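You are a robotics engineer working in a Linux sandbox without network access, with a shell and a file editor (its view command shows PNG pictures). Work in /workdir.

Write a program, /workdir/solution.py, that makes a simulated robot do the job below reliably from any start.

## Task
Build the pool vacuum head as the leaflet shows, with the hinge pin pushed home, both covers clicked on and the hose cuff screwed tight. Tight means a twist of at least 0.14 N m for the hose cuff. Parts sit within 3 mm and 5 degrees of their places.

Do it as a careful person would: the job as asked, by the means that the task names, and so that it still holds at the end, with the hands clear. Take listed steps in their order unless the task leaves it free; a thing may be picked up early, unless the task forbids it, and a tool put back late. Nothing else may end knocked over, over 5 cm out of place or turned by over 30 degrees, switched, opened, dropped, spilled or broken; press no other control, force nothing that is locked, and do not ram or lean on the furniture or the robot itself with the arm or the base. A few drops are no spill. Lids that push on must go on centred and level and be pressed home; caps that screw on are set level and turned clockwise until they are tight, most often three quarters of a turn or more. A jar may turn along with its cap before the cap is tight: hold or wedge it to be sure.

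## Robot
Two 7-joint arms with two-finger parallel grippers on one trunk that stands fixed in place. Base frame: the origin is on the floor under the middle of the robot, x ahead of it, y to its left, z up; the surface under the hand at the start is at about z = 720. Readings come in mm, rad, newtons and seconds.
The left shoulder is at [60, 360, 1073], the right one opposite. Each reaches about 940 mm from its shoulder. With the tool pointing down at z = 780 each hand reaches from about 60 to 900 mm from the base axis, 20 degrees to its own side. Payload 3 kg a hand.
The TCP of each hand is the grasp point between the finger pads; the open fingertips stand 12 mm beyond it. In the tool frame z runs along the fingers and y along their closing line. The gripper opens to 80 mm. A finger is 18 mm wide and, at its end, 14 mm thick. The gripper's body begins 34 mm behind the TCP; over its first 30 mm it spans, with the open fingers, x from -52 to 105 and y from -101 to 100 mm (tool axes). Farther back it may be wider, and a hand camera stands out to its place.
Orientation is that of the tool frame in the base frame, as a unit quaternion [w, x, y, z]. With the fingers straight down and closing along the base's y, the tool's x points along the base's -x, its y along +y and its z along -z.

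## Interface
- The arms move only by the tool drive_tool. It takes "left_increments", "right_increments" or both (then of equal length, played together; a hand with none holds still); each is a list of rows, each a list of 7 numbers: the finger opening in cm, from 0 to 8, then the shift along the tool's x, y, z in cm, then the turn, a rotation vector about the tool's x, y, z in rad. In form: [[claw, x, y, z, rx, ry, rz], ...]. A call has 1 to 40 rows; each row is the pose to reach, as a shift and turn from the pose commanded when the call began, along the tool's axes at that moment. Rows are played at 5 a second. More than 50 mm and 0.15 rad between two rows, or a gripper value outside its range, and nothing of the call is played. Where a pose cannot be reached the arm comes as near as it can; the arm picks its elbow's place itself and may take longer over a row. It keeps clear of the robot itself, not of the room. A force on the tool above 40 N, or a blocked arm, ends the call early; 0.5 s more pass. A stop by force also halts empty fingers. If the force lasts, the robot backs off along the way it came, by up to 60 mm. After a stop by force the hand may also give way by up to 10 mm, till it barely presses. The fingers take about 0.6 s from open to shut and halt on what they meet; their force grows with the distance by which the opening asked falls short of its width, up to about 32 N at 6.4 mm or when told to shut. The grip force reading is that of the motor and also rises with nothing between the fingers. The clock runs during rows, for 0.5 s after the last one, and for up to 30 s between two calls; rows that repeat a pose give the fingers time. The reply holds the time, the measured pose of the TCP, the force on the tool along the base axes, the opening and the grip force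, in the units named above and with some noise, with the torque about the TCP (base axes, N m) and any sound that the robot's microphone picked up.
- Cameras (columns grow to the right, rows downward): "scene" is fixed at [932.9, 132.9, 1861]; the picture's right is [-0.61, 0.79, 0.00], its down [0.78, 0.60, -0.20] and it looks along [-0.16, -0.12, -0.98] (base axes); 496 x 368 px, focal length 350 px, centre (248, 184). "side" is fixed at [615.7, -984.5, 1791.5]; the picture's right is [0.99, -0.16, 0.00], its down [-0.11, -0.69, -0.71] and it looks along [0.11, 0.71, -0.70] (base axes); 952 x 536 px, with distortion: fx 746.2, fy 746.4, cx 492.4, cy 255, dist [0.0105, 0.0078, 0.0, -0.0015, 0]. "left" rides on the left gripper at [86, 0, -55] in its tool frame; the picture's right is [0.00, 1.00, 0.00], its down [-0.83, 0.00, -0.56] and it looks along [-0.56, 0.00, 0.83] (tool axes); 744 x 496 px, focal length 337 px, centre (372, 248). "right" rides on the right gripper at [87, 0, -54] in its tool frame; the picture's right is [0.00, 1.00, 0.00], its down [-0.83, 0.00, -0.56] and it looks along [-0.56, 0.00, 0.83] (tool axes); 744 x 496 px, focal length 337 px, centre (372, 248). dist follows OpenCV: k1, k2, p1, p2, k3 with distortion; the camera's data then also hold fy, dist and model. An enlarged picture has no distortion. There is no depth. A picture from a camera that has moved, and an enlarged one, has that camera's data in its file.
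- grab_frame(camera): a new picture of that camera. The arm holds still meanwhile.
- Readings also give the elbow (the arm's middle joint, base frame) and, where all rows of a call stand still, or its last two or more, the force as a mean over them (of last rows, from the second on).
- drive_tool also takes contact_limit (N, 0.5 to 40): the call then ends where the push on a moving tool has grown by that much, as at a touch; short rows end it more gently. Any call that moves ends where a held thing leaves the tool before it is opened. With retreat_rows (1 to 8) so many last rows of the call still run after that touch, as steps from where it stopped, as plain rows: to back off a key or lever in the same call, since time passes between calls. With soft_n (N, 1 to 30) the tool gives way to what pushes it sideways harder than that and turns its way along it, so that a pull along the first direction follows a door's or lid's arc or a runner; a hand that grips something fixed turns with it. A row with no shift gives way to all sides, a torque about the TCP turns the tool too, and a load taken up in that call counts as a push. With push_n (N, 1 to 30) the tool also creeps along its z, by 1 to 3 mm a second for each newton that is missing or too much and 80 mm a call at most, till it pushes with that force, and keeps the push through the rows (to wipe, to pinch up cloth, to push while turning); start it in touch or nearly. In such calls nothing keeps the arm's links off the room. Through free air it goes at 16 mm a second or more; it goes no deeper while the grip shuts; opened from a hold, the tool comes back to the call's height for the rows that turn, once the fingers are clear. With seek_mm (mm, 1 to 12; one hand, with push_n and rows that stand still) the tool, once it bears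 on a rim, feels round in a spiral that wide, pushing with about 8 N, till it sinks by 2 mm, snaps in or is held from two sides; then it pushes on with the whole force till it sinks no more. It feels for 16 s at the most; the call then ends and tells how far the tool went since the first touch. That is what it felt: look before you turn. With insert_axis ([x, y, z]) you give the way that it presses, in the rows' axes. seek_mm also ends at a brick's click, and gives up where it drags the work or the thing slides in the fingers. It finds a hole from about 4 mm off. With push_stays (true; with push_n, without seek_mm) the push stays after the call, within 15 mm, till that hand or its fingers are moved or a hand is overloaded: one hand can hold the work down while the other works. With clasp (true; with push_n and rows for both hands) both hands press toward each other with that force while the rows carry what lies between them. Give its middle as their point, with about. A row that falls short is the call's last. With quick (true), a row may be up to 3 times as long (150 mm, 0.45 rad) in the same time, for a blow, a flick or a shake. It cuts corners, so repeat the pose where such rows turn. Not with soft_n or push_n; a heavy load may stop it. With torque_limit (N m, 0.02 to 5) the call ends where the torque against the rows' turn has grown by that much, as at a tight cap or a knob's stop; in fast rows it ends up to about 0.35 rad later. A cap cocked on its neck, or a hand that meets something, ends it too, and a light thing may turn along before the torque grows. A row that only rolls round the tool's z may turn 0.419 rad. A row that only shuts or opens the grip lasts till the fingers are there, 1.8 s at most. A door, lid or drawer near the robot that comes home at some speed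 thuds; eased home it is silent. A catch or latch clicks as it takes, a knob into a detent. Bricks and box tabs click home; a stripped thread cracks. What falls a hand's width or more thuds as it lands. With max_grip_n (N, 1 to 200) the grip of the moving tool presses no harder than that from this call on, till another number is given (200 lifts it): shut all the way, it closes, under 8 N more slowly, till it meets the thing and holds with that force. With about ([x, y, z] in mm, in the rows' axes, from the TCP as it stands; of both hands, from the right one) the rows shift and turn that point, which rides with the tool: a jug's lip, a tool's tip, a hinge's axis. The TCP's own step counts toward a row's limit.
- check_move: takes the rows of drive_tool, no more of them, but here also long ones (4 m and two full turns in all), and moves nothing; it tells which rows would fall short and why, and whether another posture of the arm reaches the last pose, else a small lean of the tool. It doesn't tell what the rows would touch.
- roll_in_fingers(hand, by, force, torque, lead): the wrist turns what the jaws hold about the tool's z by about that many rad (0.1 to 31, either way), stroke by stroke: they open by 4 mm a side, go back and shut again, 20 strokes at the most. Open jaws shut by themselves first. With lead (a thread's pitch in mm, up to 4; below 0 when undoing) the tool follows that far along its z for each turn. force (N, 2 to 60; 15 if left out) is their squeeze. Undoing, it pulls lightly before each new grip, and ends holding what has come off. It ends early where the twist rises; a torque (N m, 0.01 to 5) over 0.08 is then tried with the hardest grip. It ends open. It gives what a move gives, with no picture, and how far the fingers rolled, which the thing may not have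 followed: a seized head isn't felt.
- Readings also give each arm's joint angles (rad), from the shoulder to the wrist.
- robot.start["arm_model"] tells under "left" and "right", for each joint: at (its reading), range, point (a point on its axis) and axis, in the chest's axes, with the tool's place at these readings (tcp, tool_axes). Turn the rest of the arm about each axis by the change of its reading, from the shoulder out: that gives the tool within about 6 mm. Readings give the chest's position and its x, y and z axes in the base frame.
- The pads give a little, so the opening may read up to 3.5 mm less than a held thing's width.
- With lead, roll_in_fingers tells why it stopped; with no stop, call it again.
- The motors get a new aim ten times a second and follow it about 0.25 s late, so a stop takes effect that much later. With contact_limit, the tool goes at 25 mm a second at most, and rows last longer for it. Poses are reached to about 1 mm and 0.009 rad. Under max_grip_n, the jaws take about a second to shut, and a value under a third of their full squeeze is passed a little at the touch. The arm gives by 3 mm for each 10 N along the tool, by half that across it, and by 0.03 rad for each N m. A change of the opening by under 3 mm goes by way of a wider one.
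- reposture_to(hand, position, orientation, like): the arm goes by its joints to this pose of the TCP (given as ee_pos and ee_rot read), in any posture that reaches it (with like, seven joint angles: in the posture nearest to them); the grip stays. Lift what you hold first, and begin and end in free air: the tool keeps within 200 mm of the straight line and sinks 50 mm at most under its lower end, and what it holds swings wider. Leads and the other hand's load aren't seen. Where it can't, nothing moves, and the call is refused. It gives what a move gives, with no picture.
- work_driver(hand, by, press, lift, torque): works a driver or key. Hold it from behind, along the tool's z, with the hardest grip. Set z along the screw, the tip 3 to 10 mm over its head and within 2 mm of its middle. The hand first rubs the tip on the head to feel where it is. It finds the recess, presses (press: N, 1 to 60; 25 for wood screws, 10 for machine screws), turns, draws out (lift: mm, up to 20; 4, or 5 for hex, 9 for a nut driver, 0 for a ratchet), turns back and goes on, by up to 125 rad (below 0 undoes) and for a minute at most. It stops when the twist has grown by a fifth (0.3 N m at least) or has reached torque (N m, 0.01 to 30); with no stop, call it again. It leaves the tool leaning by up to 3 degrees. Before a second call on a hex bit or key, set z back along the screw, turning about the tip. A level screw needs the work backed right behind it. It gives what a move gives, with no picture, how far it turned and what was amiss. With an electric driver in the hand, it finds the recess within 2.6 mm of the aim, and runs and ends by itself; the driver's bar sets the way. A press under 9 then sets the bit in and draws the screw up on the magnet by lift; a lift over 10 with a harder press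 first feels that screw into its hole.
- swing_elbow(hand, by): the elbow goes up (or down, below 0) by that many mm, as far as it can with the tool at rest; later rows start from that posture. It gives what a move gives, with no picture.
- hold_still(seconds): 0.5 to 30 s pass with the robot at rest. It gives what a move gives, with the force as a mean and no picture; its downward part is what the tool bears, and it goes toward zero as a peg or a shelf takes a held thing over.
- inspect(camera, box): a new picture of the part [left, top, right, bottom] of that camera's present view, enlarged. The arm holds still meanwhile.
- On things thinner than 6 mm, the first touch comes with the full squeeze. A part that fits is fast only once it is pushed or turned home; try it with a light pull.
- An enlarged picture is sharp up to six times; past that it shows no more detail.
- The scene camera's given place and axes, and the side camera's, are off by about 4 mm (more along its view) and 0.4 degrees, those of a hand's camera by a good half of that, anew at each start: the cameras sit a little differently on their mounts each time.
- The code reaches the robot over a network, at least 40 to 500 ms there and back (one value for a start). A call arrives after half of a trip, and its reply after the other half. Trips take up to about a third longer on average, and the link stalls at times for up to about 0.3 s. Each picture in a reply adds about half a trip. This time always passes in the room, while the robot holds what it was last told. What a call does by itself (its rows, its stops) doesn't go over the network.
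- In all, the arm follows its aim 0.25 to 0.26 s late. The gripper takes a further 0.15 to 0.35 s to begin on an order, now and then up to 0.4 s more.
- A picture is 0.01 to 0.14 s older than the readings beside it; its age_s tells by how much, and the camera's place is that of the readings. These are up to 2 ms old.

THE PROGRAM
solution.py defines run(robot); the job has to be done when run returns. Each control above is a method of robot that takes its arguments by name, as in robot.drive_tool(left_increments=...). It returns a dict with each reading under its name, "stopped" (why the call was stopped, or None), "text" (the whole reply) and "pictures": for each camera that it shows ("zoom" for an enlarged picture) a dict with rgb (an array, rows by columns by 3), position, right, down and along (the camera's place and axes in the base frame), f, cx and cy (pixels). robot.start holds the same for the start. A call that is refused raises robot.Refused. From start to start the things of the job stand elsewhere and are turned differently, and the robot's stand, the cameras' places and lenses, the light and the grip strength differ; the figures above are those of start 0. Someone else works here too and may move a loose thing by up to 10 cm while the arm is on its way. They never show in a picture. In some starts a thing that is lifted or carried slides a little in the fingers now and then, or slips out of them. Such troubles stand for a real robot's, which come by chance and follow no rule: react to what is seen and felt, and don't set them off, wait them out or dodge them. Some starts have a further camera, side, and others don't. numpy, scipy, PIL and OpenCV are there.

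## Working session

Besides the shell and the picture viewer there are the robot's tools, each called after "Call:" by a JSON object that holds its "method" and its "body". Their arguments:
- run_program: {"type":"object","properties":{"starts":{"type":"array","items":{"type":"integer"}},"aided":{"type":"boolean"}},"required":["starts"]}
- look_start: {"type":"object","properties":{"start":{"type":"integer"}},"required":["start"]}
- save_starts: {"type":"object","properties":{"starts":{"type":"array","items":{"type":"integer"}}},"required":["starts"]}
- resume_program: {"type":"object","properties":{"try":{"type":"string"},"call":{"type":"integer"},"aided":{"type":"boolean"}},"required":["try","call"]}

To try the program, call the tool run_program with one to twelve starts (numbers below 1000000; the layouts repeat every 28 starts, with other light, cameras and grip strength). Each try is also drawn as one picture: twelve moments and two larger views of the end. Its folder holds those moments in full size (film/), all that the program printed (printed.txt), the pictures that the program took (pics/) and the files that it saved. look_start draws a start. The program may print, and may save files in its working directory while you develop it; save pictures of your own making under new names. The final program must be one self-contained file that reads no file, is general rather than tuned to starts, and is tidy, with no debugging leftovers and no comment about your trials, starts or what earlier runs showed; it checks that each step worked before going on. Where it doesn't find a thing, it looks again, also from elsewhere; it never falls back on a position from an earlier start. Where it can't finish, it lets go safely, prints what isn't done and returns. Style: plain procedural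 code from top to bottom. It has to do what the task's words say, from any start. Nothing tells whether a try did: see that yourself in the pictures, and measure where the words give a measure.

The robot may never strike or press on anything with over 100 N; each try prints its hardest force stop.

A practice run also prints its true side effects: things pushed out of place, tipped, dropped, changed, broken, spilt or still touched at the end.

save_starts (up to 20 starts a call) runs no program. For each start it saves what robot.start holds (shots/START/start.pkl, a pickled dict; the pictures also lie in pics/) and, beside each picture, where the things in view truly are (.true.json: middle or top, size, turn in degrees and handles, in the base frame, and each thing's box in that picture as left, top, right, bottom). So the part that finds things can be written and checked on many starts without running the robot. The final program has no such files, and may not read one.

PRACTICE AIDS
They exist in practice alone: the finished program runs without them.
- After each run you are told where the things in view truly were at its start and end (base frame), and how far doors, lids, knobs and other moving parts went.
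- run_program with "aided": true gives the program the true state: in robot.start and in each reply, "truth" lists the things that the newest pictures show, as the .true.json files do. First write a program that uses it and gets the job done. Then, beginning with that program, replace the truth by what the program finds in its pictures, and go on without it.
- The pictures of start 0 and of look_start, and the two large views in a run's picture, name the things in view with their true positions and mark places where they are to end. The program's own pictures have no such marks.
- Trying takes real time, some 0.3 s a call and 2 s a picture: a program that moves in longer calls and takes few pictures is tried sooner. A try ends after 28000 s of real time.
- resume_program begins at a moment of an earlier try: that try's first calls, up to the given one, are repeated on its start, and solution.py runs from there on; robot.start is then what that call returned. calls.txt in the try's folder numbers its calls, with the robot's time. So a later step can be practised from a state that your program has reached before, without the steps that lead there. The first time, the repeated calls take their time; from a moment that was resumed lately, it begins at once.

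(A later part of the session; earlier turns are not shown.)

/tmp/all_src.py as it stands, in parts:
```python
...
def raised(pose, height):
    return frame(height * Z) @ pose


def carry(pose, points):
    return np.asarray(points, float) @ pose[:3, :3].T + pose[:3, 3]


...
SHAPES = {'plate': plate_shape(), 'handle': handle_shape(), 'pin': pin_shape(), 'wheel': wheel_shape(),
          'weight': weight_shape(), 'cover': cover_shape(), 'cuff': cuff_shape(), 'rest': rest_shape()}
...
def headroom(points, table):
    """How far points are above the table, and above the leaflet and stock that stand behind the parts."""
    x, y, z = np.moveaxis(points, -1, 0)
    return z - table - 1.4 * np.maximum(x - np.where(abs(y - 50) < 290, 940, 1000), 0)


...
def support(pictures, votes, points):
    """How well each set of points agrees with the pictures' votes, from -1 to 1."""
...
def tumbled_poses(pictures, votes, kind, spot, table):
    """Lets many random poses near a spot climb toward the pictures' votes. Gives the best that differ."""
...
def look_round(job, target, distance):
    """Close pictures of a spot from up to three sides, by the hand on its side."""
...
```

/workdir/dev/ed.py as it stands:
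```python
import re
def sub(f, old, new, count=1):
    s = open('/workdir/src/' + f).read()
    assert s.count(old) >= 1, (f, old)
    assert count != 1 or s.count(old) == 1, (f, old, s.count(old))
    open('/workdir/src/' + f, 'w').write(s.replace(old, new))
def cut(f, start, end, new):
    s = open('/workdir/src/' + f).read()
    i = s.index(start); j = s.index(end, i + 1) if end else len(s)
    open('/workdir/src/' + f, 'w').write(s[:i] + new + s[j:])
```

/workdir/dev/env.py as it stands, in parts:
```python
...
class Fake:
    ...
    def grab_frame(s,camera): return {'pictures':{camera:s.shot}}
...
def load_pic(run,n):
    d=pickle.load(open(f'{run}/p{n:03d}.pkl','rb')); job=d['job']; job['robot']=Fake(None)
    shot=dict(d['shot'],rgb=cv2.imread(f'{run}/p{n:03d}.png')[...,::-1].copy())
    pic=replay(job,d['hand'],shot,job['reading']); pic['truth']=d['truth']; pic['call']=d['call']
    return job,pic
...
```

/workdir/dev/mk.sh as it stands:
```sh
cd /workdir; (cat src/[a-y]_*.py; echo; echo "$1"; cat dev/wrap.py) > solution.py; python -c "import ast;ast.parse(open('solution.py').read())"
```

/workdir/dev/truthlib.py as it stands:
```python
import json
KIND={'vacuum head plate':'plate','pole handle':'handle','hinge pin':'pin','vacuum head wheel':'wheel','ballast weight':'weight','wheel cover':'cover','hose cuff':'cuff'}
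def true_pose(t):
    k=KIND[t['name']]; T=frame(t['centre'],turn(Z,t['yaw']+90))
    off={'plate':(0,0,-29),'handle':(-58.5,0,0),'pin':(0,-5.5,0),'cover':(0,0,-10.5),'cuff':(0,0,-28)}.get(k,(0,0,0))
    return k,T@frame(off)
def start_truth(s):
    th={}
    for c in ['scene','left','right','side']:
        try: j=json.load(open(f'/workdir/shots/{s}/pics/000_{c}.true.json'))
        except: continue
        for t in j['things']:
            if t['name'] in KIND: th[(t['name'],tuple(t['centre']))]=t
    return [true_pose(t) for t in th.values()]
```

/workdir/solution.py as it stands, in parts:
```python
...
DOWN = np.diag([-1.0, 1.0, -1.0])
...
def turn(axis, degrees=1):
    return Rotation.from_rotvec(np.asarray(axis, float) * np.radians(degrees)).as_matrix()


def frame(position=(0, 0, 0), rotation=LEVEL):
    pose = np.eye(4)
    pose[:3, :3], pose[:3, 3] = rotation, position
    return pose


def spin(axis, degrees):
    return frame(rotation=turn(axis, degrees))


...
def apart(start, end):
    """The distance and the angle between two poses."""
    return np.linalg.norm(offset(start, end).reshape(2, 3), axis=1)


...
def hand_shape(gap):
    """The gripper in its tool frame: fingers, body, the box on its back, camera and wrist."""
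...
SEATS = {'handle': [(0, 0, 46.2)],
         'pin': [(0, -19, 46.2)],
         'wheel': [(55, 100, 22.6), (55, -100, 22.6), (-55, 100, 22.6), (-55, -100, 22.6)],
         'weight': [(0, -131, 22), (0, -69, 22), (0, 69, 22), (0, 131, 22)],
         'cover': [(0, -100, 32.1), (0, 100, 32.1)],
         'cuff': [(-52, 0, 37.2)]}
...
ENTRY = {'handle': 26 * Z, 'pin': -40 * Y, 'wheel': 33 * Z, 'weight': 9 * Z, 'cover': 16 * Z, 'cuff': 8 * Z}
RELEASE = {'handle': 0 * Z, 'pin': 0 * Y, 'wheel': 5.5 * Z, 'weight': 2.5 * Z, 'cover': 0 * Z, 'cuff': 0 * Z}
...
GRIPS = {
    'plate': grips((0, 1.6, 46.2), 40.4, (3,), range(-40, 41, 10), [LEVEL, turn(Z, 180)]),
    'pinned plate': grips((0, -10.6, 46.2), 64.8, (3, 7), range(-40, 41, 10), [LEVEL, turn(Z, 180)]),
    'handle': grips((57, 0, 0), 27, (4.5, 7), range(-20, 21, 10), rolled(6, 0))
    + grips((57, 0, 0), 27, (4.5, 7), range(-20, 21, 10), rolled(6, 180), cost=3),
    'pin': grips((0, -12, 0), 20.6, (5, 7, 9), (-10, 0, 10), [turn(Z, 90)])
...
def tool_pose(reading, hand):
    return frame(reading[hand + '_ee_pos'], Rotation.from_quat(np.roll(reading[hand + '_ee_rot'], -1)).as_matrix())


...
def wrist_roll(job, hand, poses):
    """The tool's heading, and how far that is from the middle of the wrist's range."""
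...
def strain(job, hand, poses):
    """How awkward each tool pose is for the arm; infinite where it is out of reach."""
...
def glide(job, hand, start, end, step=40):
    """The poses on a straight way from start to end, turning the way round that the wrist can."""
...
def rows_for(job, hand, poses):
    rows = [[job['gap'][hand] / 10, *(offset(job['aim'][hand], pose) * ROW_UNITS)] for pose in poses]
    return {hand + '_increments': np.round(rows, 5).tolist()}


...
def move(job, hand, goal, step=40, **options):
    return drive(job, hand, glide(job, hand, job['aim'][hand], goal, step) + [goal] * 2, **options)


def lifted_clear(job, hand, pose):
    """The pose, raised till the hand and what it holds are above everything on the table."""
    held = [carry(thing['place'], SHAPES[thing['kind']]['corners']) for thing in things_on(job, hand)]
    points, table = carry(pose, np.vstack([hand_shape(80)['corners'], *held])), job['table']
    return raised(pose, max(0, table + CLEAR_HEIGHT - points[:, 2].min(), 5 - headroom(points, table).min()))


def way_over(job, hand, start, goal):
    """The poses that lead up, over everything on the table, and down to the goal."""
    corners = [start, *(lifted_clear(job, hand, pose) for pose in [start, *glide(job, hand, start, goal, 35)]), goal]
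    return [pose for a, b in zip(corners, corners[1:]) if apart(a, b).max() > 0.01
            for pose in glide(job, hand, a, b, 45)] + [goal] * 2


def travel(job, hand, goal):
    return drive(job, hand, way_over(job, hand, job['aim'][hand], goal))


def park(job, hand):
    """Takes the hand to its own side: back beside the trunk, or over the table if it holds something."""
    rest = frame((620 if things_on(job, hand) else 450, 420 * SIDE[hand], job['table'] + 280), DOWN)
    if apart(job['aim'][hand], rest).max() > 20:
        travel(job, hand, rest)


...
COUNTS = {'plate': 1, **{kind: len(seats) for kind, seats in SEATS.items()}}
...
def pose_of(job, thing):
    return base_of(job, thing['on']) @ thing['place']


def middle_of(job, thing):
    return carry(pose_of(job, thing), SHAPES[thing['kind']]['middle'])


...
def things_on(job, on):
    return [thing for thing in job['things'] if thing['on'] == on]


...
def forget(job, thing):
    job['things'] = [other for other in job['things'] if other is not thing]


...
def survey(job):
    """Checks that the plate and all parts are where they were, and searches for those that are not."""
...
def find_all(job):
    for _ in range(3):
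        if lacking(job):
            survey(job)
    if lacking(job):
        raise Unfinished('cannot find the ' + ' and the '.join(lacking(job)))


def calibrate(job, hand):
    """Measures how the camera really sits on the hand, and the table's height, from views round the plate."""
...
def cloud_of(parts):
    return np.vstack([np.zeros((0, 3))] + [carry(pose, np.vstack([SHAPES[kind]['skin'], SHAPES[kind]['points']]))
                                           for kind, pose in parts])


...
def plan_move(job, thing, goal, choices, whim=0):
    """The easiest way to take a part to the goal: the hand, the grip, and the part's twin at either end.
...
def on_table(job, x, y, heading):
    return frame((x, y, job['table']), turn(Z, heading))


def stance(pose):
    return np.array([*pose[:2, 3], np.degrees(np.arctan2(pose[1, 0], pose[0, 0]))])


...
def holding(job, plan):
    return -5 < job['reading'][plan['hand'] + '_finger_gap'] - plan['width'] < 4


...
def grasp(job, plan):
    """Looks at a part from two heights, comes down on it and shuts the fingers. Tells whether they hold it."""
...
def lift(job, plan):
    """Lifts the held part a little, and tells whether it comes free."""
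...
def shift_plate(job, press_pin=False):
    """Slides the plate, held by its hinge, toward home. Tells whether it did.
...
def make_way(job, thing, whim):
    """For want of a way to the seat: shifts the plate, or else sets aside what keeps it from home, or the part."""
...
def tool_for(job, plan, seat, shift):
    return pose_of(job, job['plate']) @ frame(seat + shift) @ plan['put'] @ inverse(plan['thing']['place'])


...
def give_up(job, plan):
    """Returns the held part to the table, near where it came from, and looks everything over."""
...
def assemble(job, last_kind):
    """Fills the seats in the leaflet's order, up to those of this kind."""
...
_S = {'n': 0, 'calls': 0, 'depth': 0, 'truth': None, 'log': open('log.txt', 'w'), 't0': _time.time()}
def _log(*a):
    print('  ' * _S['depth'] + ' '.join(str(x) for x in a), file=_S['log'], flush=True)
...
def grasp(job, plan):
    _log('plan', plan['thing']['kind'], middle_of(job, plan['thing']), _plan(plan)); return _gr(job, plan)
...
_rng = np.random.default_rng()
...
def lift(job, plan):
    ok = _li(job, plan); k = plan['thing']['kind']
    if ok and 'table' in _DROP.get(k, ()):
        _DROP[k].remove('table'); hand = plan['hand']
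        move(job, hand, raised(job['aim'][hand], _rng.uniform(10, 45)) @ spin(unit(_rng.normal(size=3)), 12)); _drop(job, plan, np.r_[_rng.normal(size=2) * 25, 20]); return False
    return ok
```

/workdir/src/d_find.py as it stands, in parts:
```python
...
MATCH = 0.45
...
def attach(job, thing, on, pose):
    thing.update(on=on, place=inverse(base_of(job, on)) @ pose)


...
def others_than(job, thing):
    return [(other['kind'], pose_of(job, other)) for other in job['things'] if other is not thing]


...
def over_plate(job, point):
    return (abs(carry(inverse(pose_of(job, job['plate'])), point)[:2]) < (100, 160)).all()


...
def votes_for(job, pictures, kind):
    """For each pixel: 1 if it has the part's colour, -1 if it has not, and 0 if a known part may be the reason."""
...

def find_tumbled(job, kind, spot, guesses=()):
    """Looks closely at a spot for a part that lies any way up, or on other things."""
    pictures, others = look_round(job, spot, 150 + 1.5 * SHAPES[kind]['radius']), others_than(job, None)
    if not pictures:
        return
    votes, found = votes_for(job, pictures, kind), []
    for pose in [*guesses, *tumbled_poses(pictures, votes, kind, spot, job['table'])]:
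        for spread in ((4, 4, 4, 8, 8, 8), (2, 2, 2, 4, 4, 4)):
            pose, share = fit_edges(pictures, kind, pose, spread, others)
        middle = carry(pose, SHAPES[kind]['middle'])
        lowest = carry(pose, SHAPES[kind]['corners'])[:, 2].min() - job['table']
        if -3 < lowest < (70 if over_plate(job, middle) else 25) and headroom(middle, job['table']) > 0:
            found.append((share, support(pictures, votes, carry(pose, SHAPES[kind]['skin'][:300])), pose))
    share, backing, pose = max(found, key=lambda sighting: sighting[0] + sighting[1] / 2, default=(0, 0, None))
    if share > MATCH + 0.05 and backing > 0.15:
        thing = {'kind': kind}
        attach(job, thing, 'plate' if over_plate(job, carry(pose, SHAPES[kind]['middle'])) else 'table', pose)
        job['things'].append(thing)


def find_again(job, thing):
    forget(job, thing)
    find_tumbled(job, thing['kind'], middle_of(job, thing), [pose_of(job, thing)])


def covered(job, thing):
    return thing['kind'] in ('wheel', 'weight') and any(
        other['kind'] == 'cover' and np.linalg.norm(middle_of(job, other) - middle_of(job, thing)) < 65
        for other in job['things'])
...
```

View /workdir/m0.png

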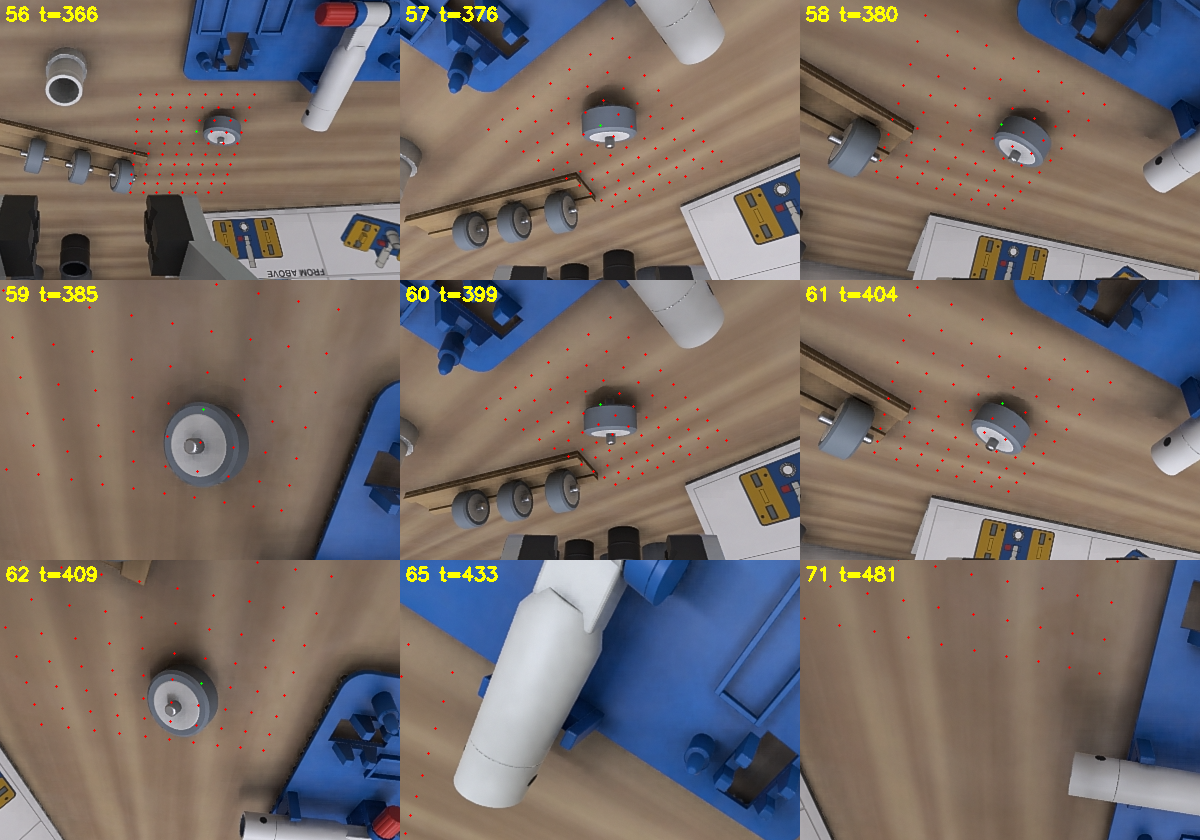

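```bash
cd /workdir; python -c "import mujoco" 2>&1 | tail -1; cat > /tmp/e.py <<'EOF'
exec(open('/workdir/dev/ed.py').read())
cut('d_find.py', 'def find_tumbled', 'def find_again', '''def find_tumbled(job, kind, spot, guesses=()):
    """Looks closely at a spot for a part that lies any way up, or on other things.

    A part that has fallen may still be creeping, so the last picture has the last word.
    """
    pictures, others = look_round(job, spot, 150 + 1.5 * SHAPES[kind]['radius']), others_than(job, None)
    if not pictures:
        return
    votes, found = votes_for(job, pictures, kind), []
    for pose in [*guesses, *tumbled_poses(pictures, votes, kind, spot, job['table'])]:
        for spread in ((4, 4, 4, 8, 8, 8), (2, 2, 2, 4, 4, 4)):
            pose, share = fit_edges(pictures, kind, pose, spread, others)
        lowest = carry(pose, SHAPES[kind]['corners'])[:, 2].min() - job['table']
        if share < 0.7 and -10 < lowest < 6 and not over_plate(job, pose[:3, 3]):
            last, last_share = fit_edges(pictures[-1:], kind, raised(pose, -lowest), (5, 5, 0.5, 5, 5, 8), others)
            if last_share > 0.72:
                pose, share, lowest = last, 0.7, 0
        middle = carry(pose, SHAPES[kind]['middle'])
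        if -3 < lowest < (70 if over_plate(job, middle) else 25) and headroom(middle, job['table']) > 0:
            found.append((share, support(pictures, votes, carry(pose, SHAPES[kind]['skin'][:300])), pose))
    share, backing, pose = max(found, key=lambda sighting: sighting[0] + sighting[1] / 2, default=(0, 0, None))
    if share > MATCH + 0.05 and backing > 0.15:
        thing = {'kind': kind}
        attach(job, thing, 'plate' if over_plate(job, carry(pose, SHAPES[kind]['middle'])) else 'table', pose)
        job['things'].append(thing)


''')
EOF
python /tmp/e.py; cat > /tmp/d.py <<'EOF'
exec(open('/workdir/dev/env.py').read())
run='/workdir/runs/032_start2017'
_fe=fit_edges
def fit_edges(p,*a,**k):
    r=_fe(p,*a,**k)
    if len(p)==1: print('   last %.2f'%r[1], r[0][:3,3].round(1), r[0][:3,1].round(2))
    return r
for ns,spot in (((57,58,59),(811,-104,746)),((60,61,62),(817,-92,736))):
    loaded=[load_pic(run,n) for n in ns]; job=loaded[0][0]; look_round=lambda *a:[p for _,p in loaded]
    n=len(job['things']); find_tumbled(job,'wheel',np.array(spot,float))
    print(ns, job['things'][-1]['place'][:3,[3,1]].T.round(2).tolist() if len(job['things'])>n else None)
EOF
python /tmp/d.py
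```

```text
   last 0.56 [ 835.4 -107.7  741.5] [-0.57  0.24 -0.79]
   last 0.85 [ 835.5 -107.   738.8] [-0.37  0.28 -0.89]
   last 0.86 [ 835.5 -107.   738.8] [-0.37  0.28 -0.89]
   last 0.84 [ 835.5 -107.   738.8] [ 0.37 -0.28  0.89]
   last 0.37 [ 834.7 -107.8  742.8] [-0.41  0.87 -0.25]
   last 0.23 [ 837.1 -110.3  742.1] [-0.78  0.63 -0.03]
   last 0.29 [ 838.1 -108.2  743.4] [-0.96 -0.09 -0.25]
(57, 58, 59) [[835.51, -106.97, 738.79], [-0.37, 0.28, -0.89]]
   last 0.90 [ 851.9 -118.8  738.9] [-0.37  0.29 -0.89]
   last 0.89 [ 851.9 -118.8  738.9] [-0.37  0.29 -0.88]
   last 0.89 [ 851.9 -118.8  738.9] [-0.37  0.29 -0.89]
   last 0.91 [ 851.9 -118.8  738.9] [-0.37  0.29 -0.89]
   last 0.89 [ 851.9 -118.8  738.9] [-0.37  0.29 -0.89]
   last 0.88 [ 851.9 -118.6  738.7] [-0.37  0.29 -0.88]
   last 0.22 [ 850.3 -112.9  743.3] [0.85 0.32 0.43]
   last 0.46 [ 851.7 -120.1  740. ] [ 0.44  0.39 -0.81]
(60, 61, 62) [[851.87, -118.75, 738.86], [-0.37, 0.29, -0.88]]
```

```bash
cd /workdir; cat > dev/exp_drop.py <<'EOF'

# ---- experiment: where does a wheel end if it falls at a uniformly random point of the carry?
def _note(*a):
    print(*a, file=open('drops.txt', 'a'), flush=True); _log('NOTE', *a)
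def _wheels_true(job):
    return [np.array(t['centre']) for t in job['robot'].grab_frame(camera='scene')['truth'] if t['name'] == 'vacuum head wheel']
def _low_way(job, hand, start, goal):
    thing = things_on(job, hand)[0]
    cloud = cloud_of(others_than(job, thing) + job['rest']); tree = KDTree(cloud[:, :2])
    own = np.vstack([hand_shape(24)['skin'], hand_shape(24)['points'], carry(thing['place'], SHAPES[thing['kind']]['points'][::5])])
    own = own[own[:, 2] > -60]
    poses = []
    for pose in glide(job, hand, start, goal, 18):
        pts = carry(pose, own); need = job['table'] + 14 - pts[:, 2].min()
        for p, near in zip(pts, tree.query_ball_point(pts[:, :2], 14)):
            if near: need = max(need, cloud[near, 2].max() + 8 - p[2])
        poses.append(raised(pose, max(need, start[2, 3] - pose[2, 3])))
    z = np.array([p[2, 3] for p in poses]); z = np.max(z[None] - 18 * np.maximum(abs(np.arange(len(z))[:, None] - np.arange(len(z))) - 1, 0), 1)
    poses = [raised(p, h - p[2, 3]) for p, h in zip(poses, z)]
    corners = [start, raised(start, poses[0][2, 3] - start[2, 3] + 0.1), *poses[1::2], goal]
    return [pose for a, b in zip(corners, corners[1:]) if apart(a, b).max() > 0.01 for pose in glide(job, hand, a, b, 45)]
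def _path(job, hand, start, goal, how):
    if how == 'low': return _low_way(job, hand, start, goal)
    if how == 'now': return way_over(job, hand, start, goal)[:-2]
    if how == 'across':
        sign = -1 if wrist_roll(job, hand, start)[1] > 0 else 1
        a, b = (frame(p[:3, 3], turn(Z, 90 * sign) @ p[:3, :3]) for p in (start, goal))
        move(job, hand, a)
        return way_over(job, hand, a, b)[:-2]
    if how == 'tilted':
        a, b = (frame(p[:3, 3], turn(X, 35) @ p[:3, :3]) for p in (start, goal))
        a = lifted_clear(job, hand, a)
        return glide(job, hand, start, a, 45) + way_over(job, hand, a, b)[:-2]
def _reach(p): return min(np.linalg.norm(p - (60, 360 * s, 1073)) for s in (1, -1))
def build(job):
    find_all(job)
    job['rest'] = [('rest', on_table(job, *stance(pose))) for kind, pose in others_than(job, None) if kind == 'wheel']
    shift_plate(job); find_all(job); calibrate(job, 'right'); assemble(job, 'pin')
    homes = sorted([t['place'] for t in job['things'] if t['kind'] == 'wheel'], key=lambda p: p[1, 3])
    def at_home(p): return [k for k, h in enumerate(homes) if np.linalg.norm(p[:2] - h[:2, 3]) < 12]
    lost = []
    for n in range(40):
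        if COUNTS['wheel'] == 0 or _time.time() - _S['t0'] > _LIMIT: break
        seat = SEATS['wheel'][_rng.integers(4)]; got = None
        for attempt in range(6):
            try: find_all(job)
            except Unfinished: break
            wheels = sorted([t for t in job['things'] if t['kind'] == 'wheel'], key=lambda t: (bool(at_home(middle_of(job, t))), middle_of(job, t)[1]))
            w = wheels[0]
            plan = plan_move(job, w, pose_of(job, job['plate']) @ frame(seat + RELEASE['wheel']), GRIPS['wheel'], 3 * attempt)
            if not plan: make_way(job, w, 3 * attempt)
            elif not grasp(job, plan): survey(job)
            elif lift(job, plan): got = plan; break
            else: give_up(job, plan)
        if n: _note('  recovered' if got else '  NOT recovered', attempt, _wheels_true(job) if not got else '')
        if not got: return
        hand = plan['hand']
        taken = sum([at_home(middle_of(job, t)) for t in job['things'] if t['kind'] == 'wheel' and t is not w], [])
        free = [k for k in range(4) if k not in taken]
        start = raised(homes[free[_rng.integers(len(free))]] @ frame((0, 0, 19), DOWN), 16)
        start = min((start, start @ spin(Z, 180)), key=lambda p: apart(p, job['aim'][hand])[1])
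        if hand != 'right' or strain(job, hand, start) > 30: start = job['aim'][hand]
        if apart(start, job['aim'][hand])[0] > 15: travel(job, hand, start)
        if not holding(job, plan): forget(job, w); continue
        how = _HOW[_rng.integers(len(_HOW))]
        path = _path(job, hand, job['aim'][hand], tool_for(job, plan, seat, ENTRY['wheel'] + 20 * Z), how)
        k = _rng.integers(len(path)); rows = rows_for(job, hand, (path + path[-1:] * 3)[:k + 6])
        for r in rows[hand + '_increments'][max(0, k - 1):]: r[0] = 4.0
        job['reading'] = job['robot'].drive_tool(**rows); job['gap'][hand] = 40
        job['aim'][hand] = job['tool'][hand] = tool_pose(job['reading'], hand)
        forget(job, w); move(job, hand, raised(job['aim'][hand], 40)); park(job, hand)
        known = [middle_of(job, t) for t in job['things'] if t['kind'] == 'wheel'] + lost
        new = [p for p in _wheels_true(job) if all(np.linalg.norm(p - q) > 12 for q in known)]
        verdict = 'gone' if not new or new[0][2] < 720 else 'far' if _reach(new[0]) > 950 else 'plate' if over_plate(job, new[0]) and new[0][2] > 744 else 'tilted' if new[0][2] < 740.5 else 'upright'
        _note(how, verdict, '%d/%d' % (k, len(path)), path[k][:3, 3].round(), new)
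        if verdict in ('gone', 'far'): COUNTS['wheel'] -= 1; lost += new[:1]
_ff = find_tumbled
def find_tumbled(job, kind, spot, guesses=()):
    if _reach(np.asarray(spot)) < 965: _ff(job, kind, spot, guesses)
EOF
sh dev/mk.sh "_LIMIT=3000; _HOW=['now','low','across','tilted']"; cat dev/exp_drop.py >> solution.py
```

```text
(no output)
```

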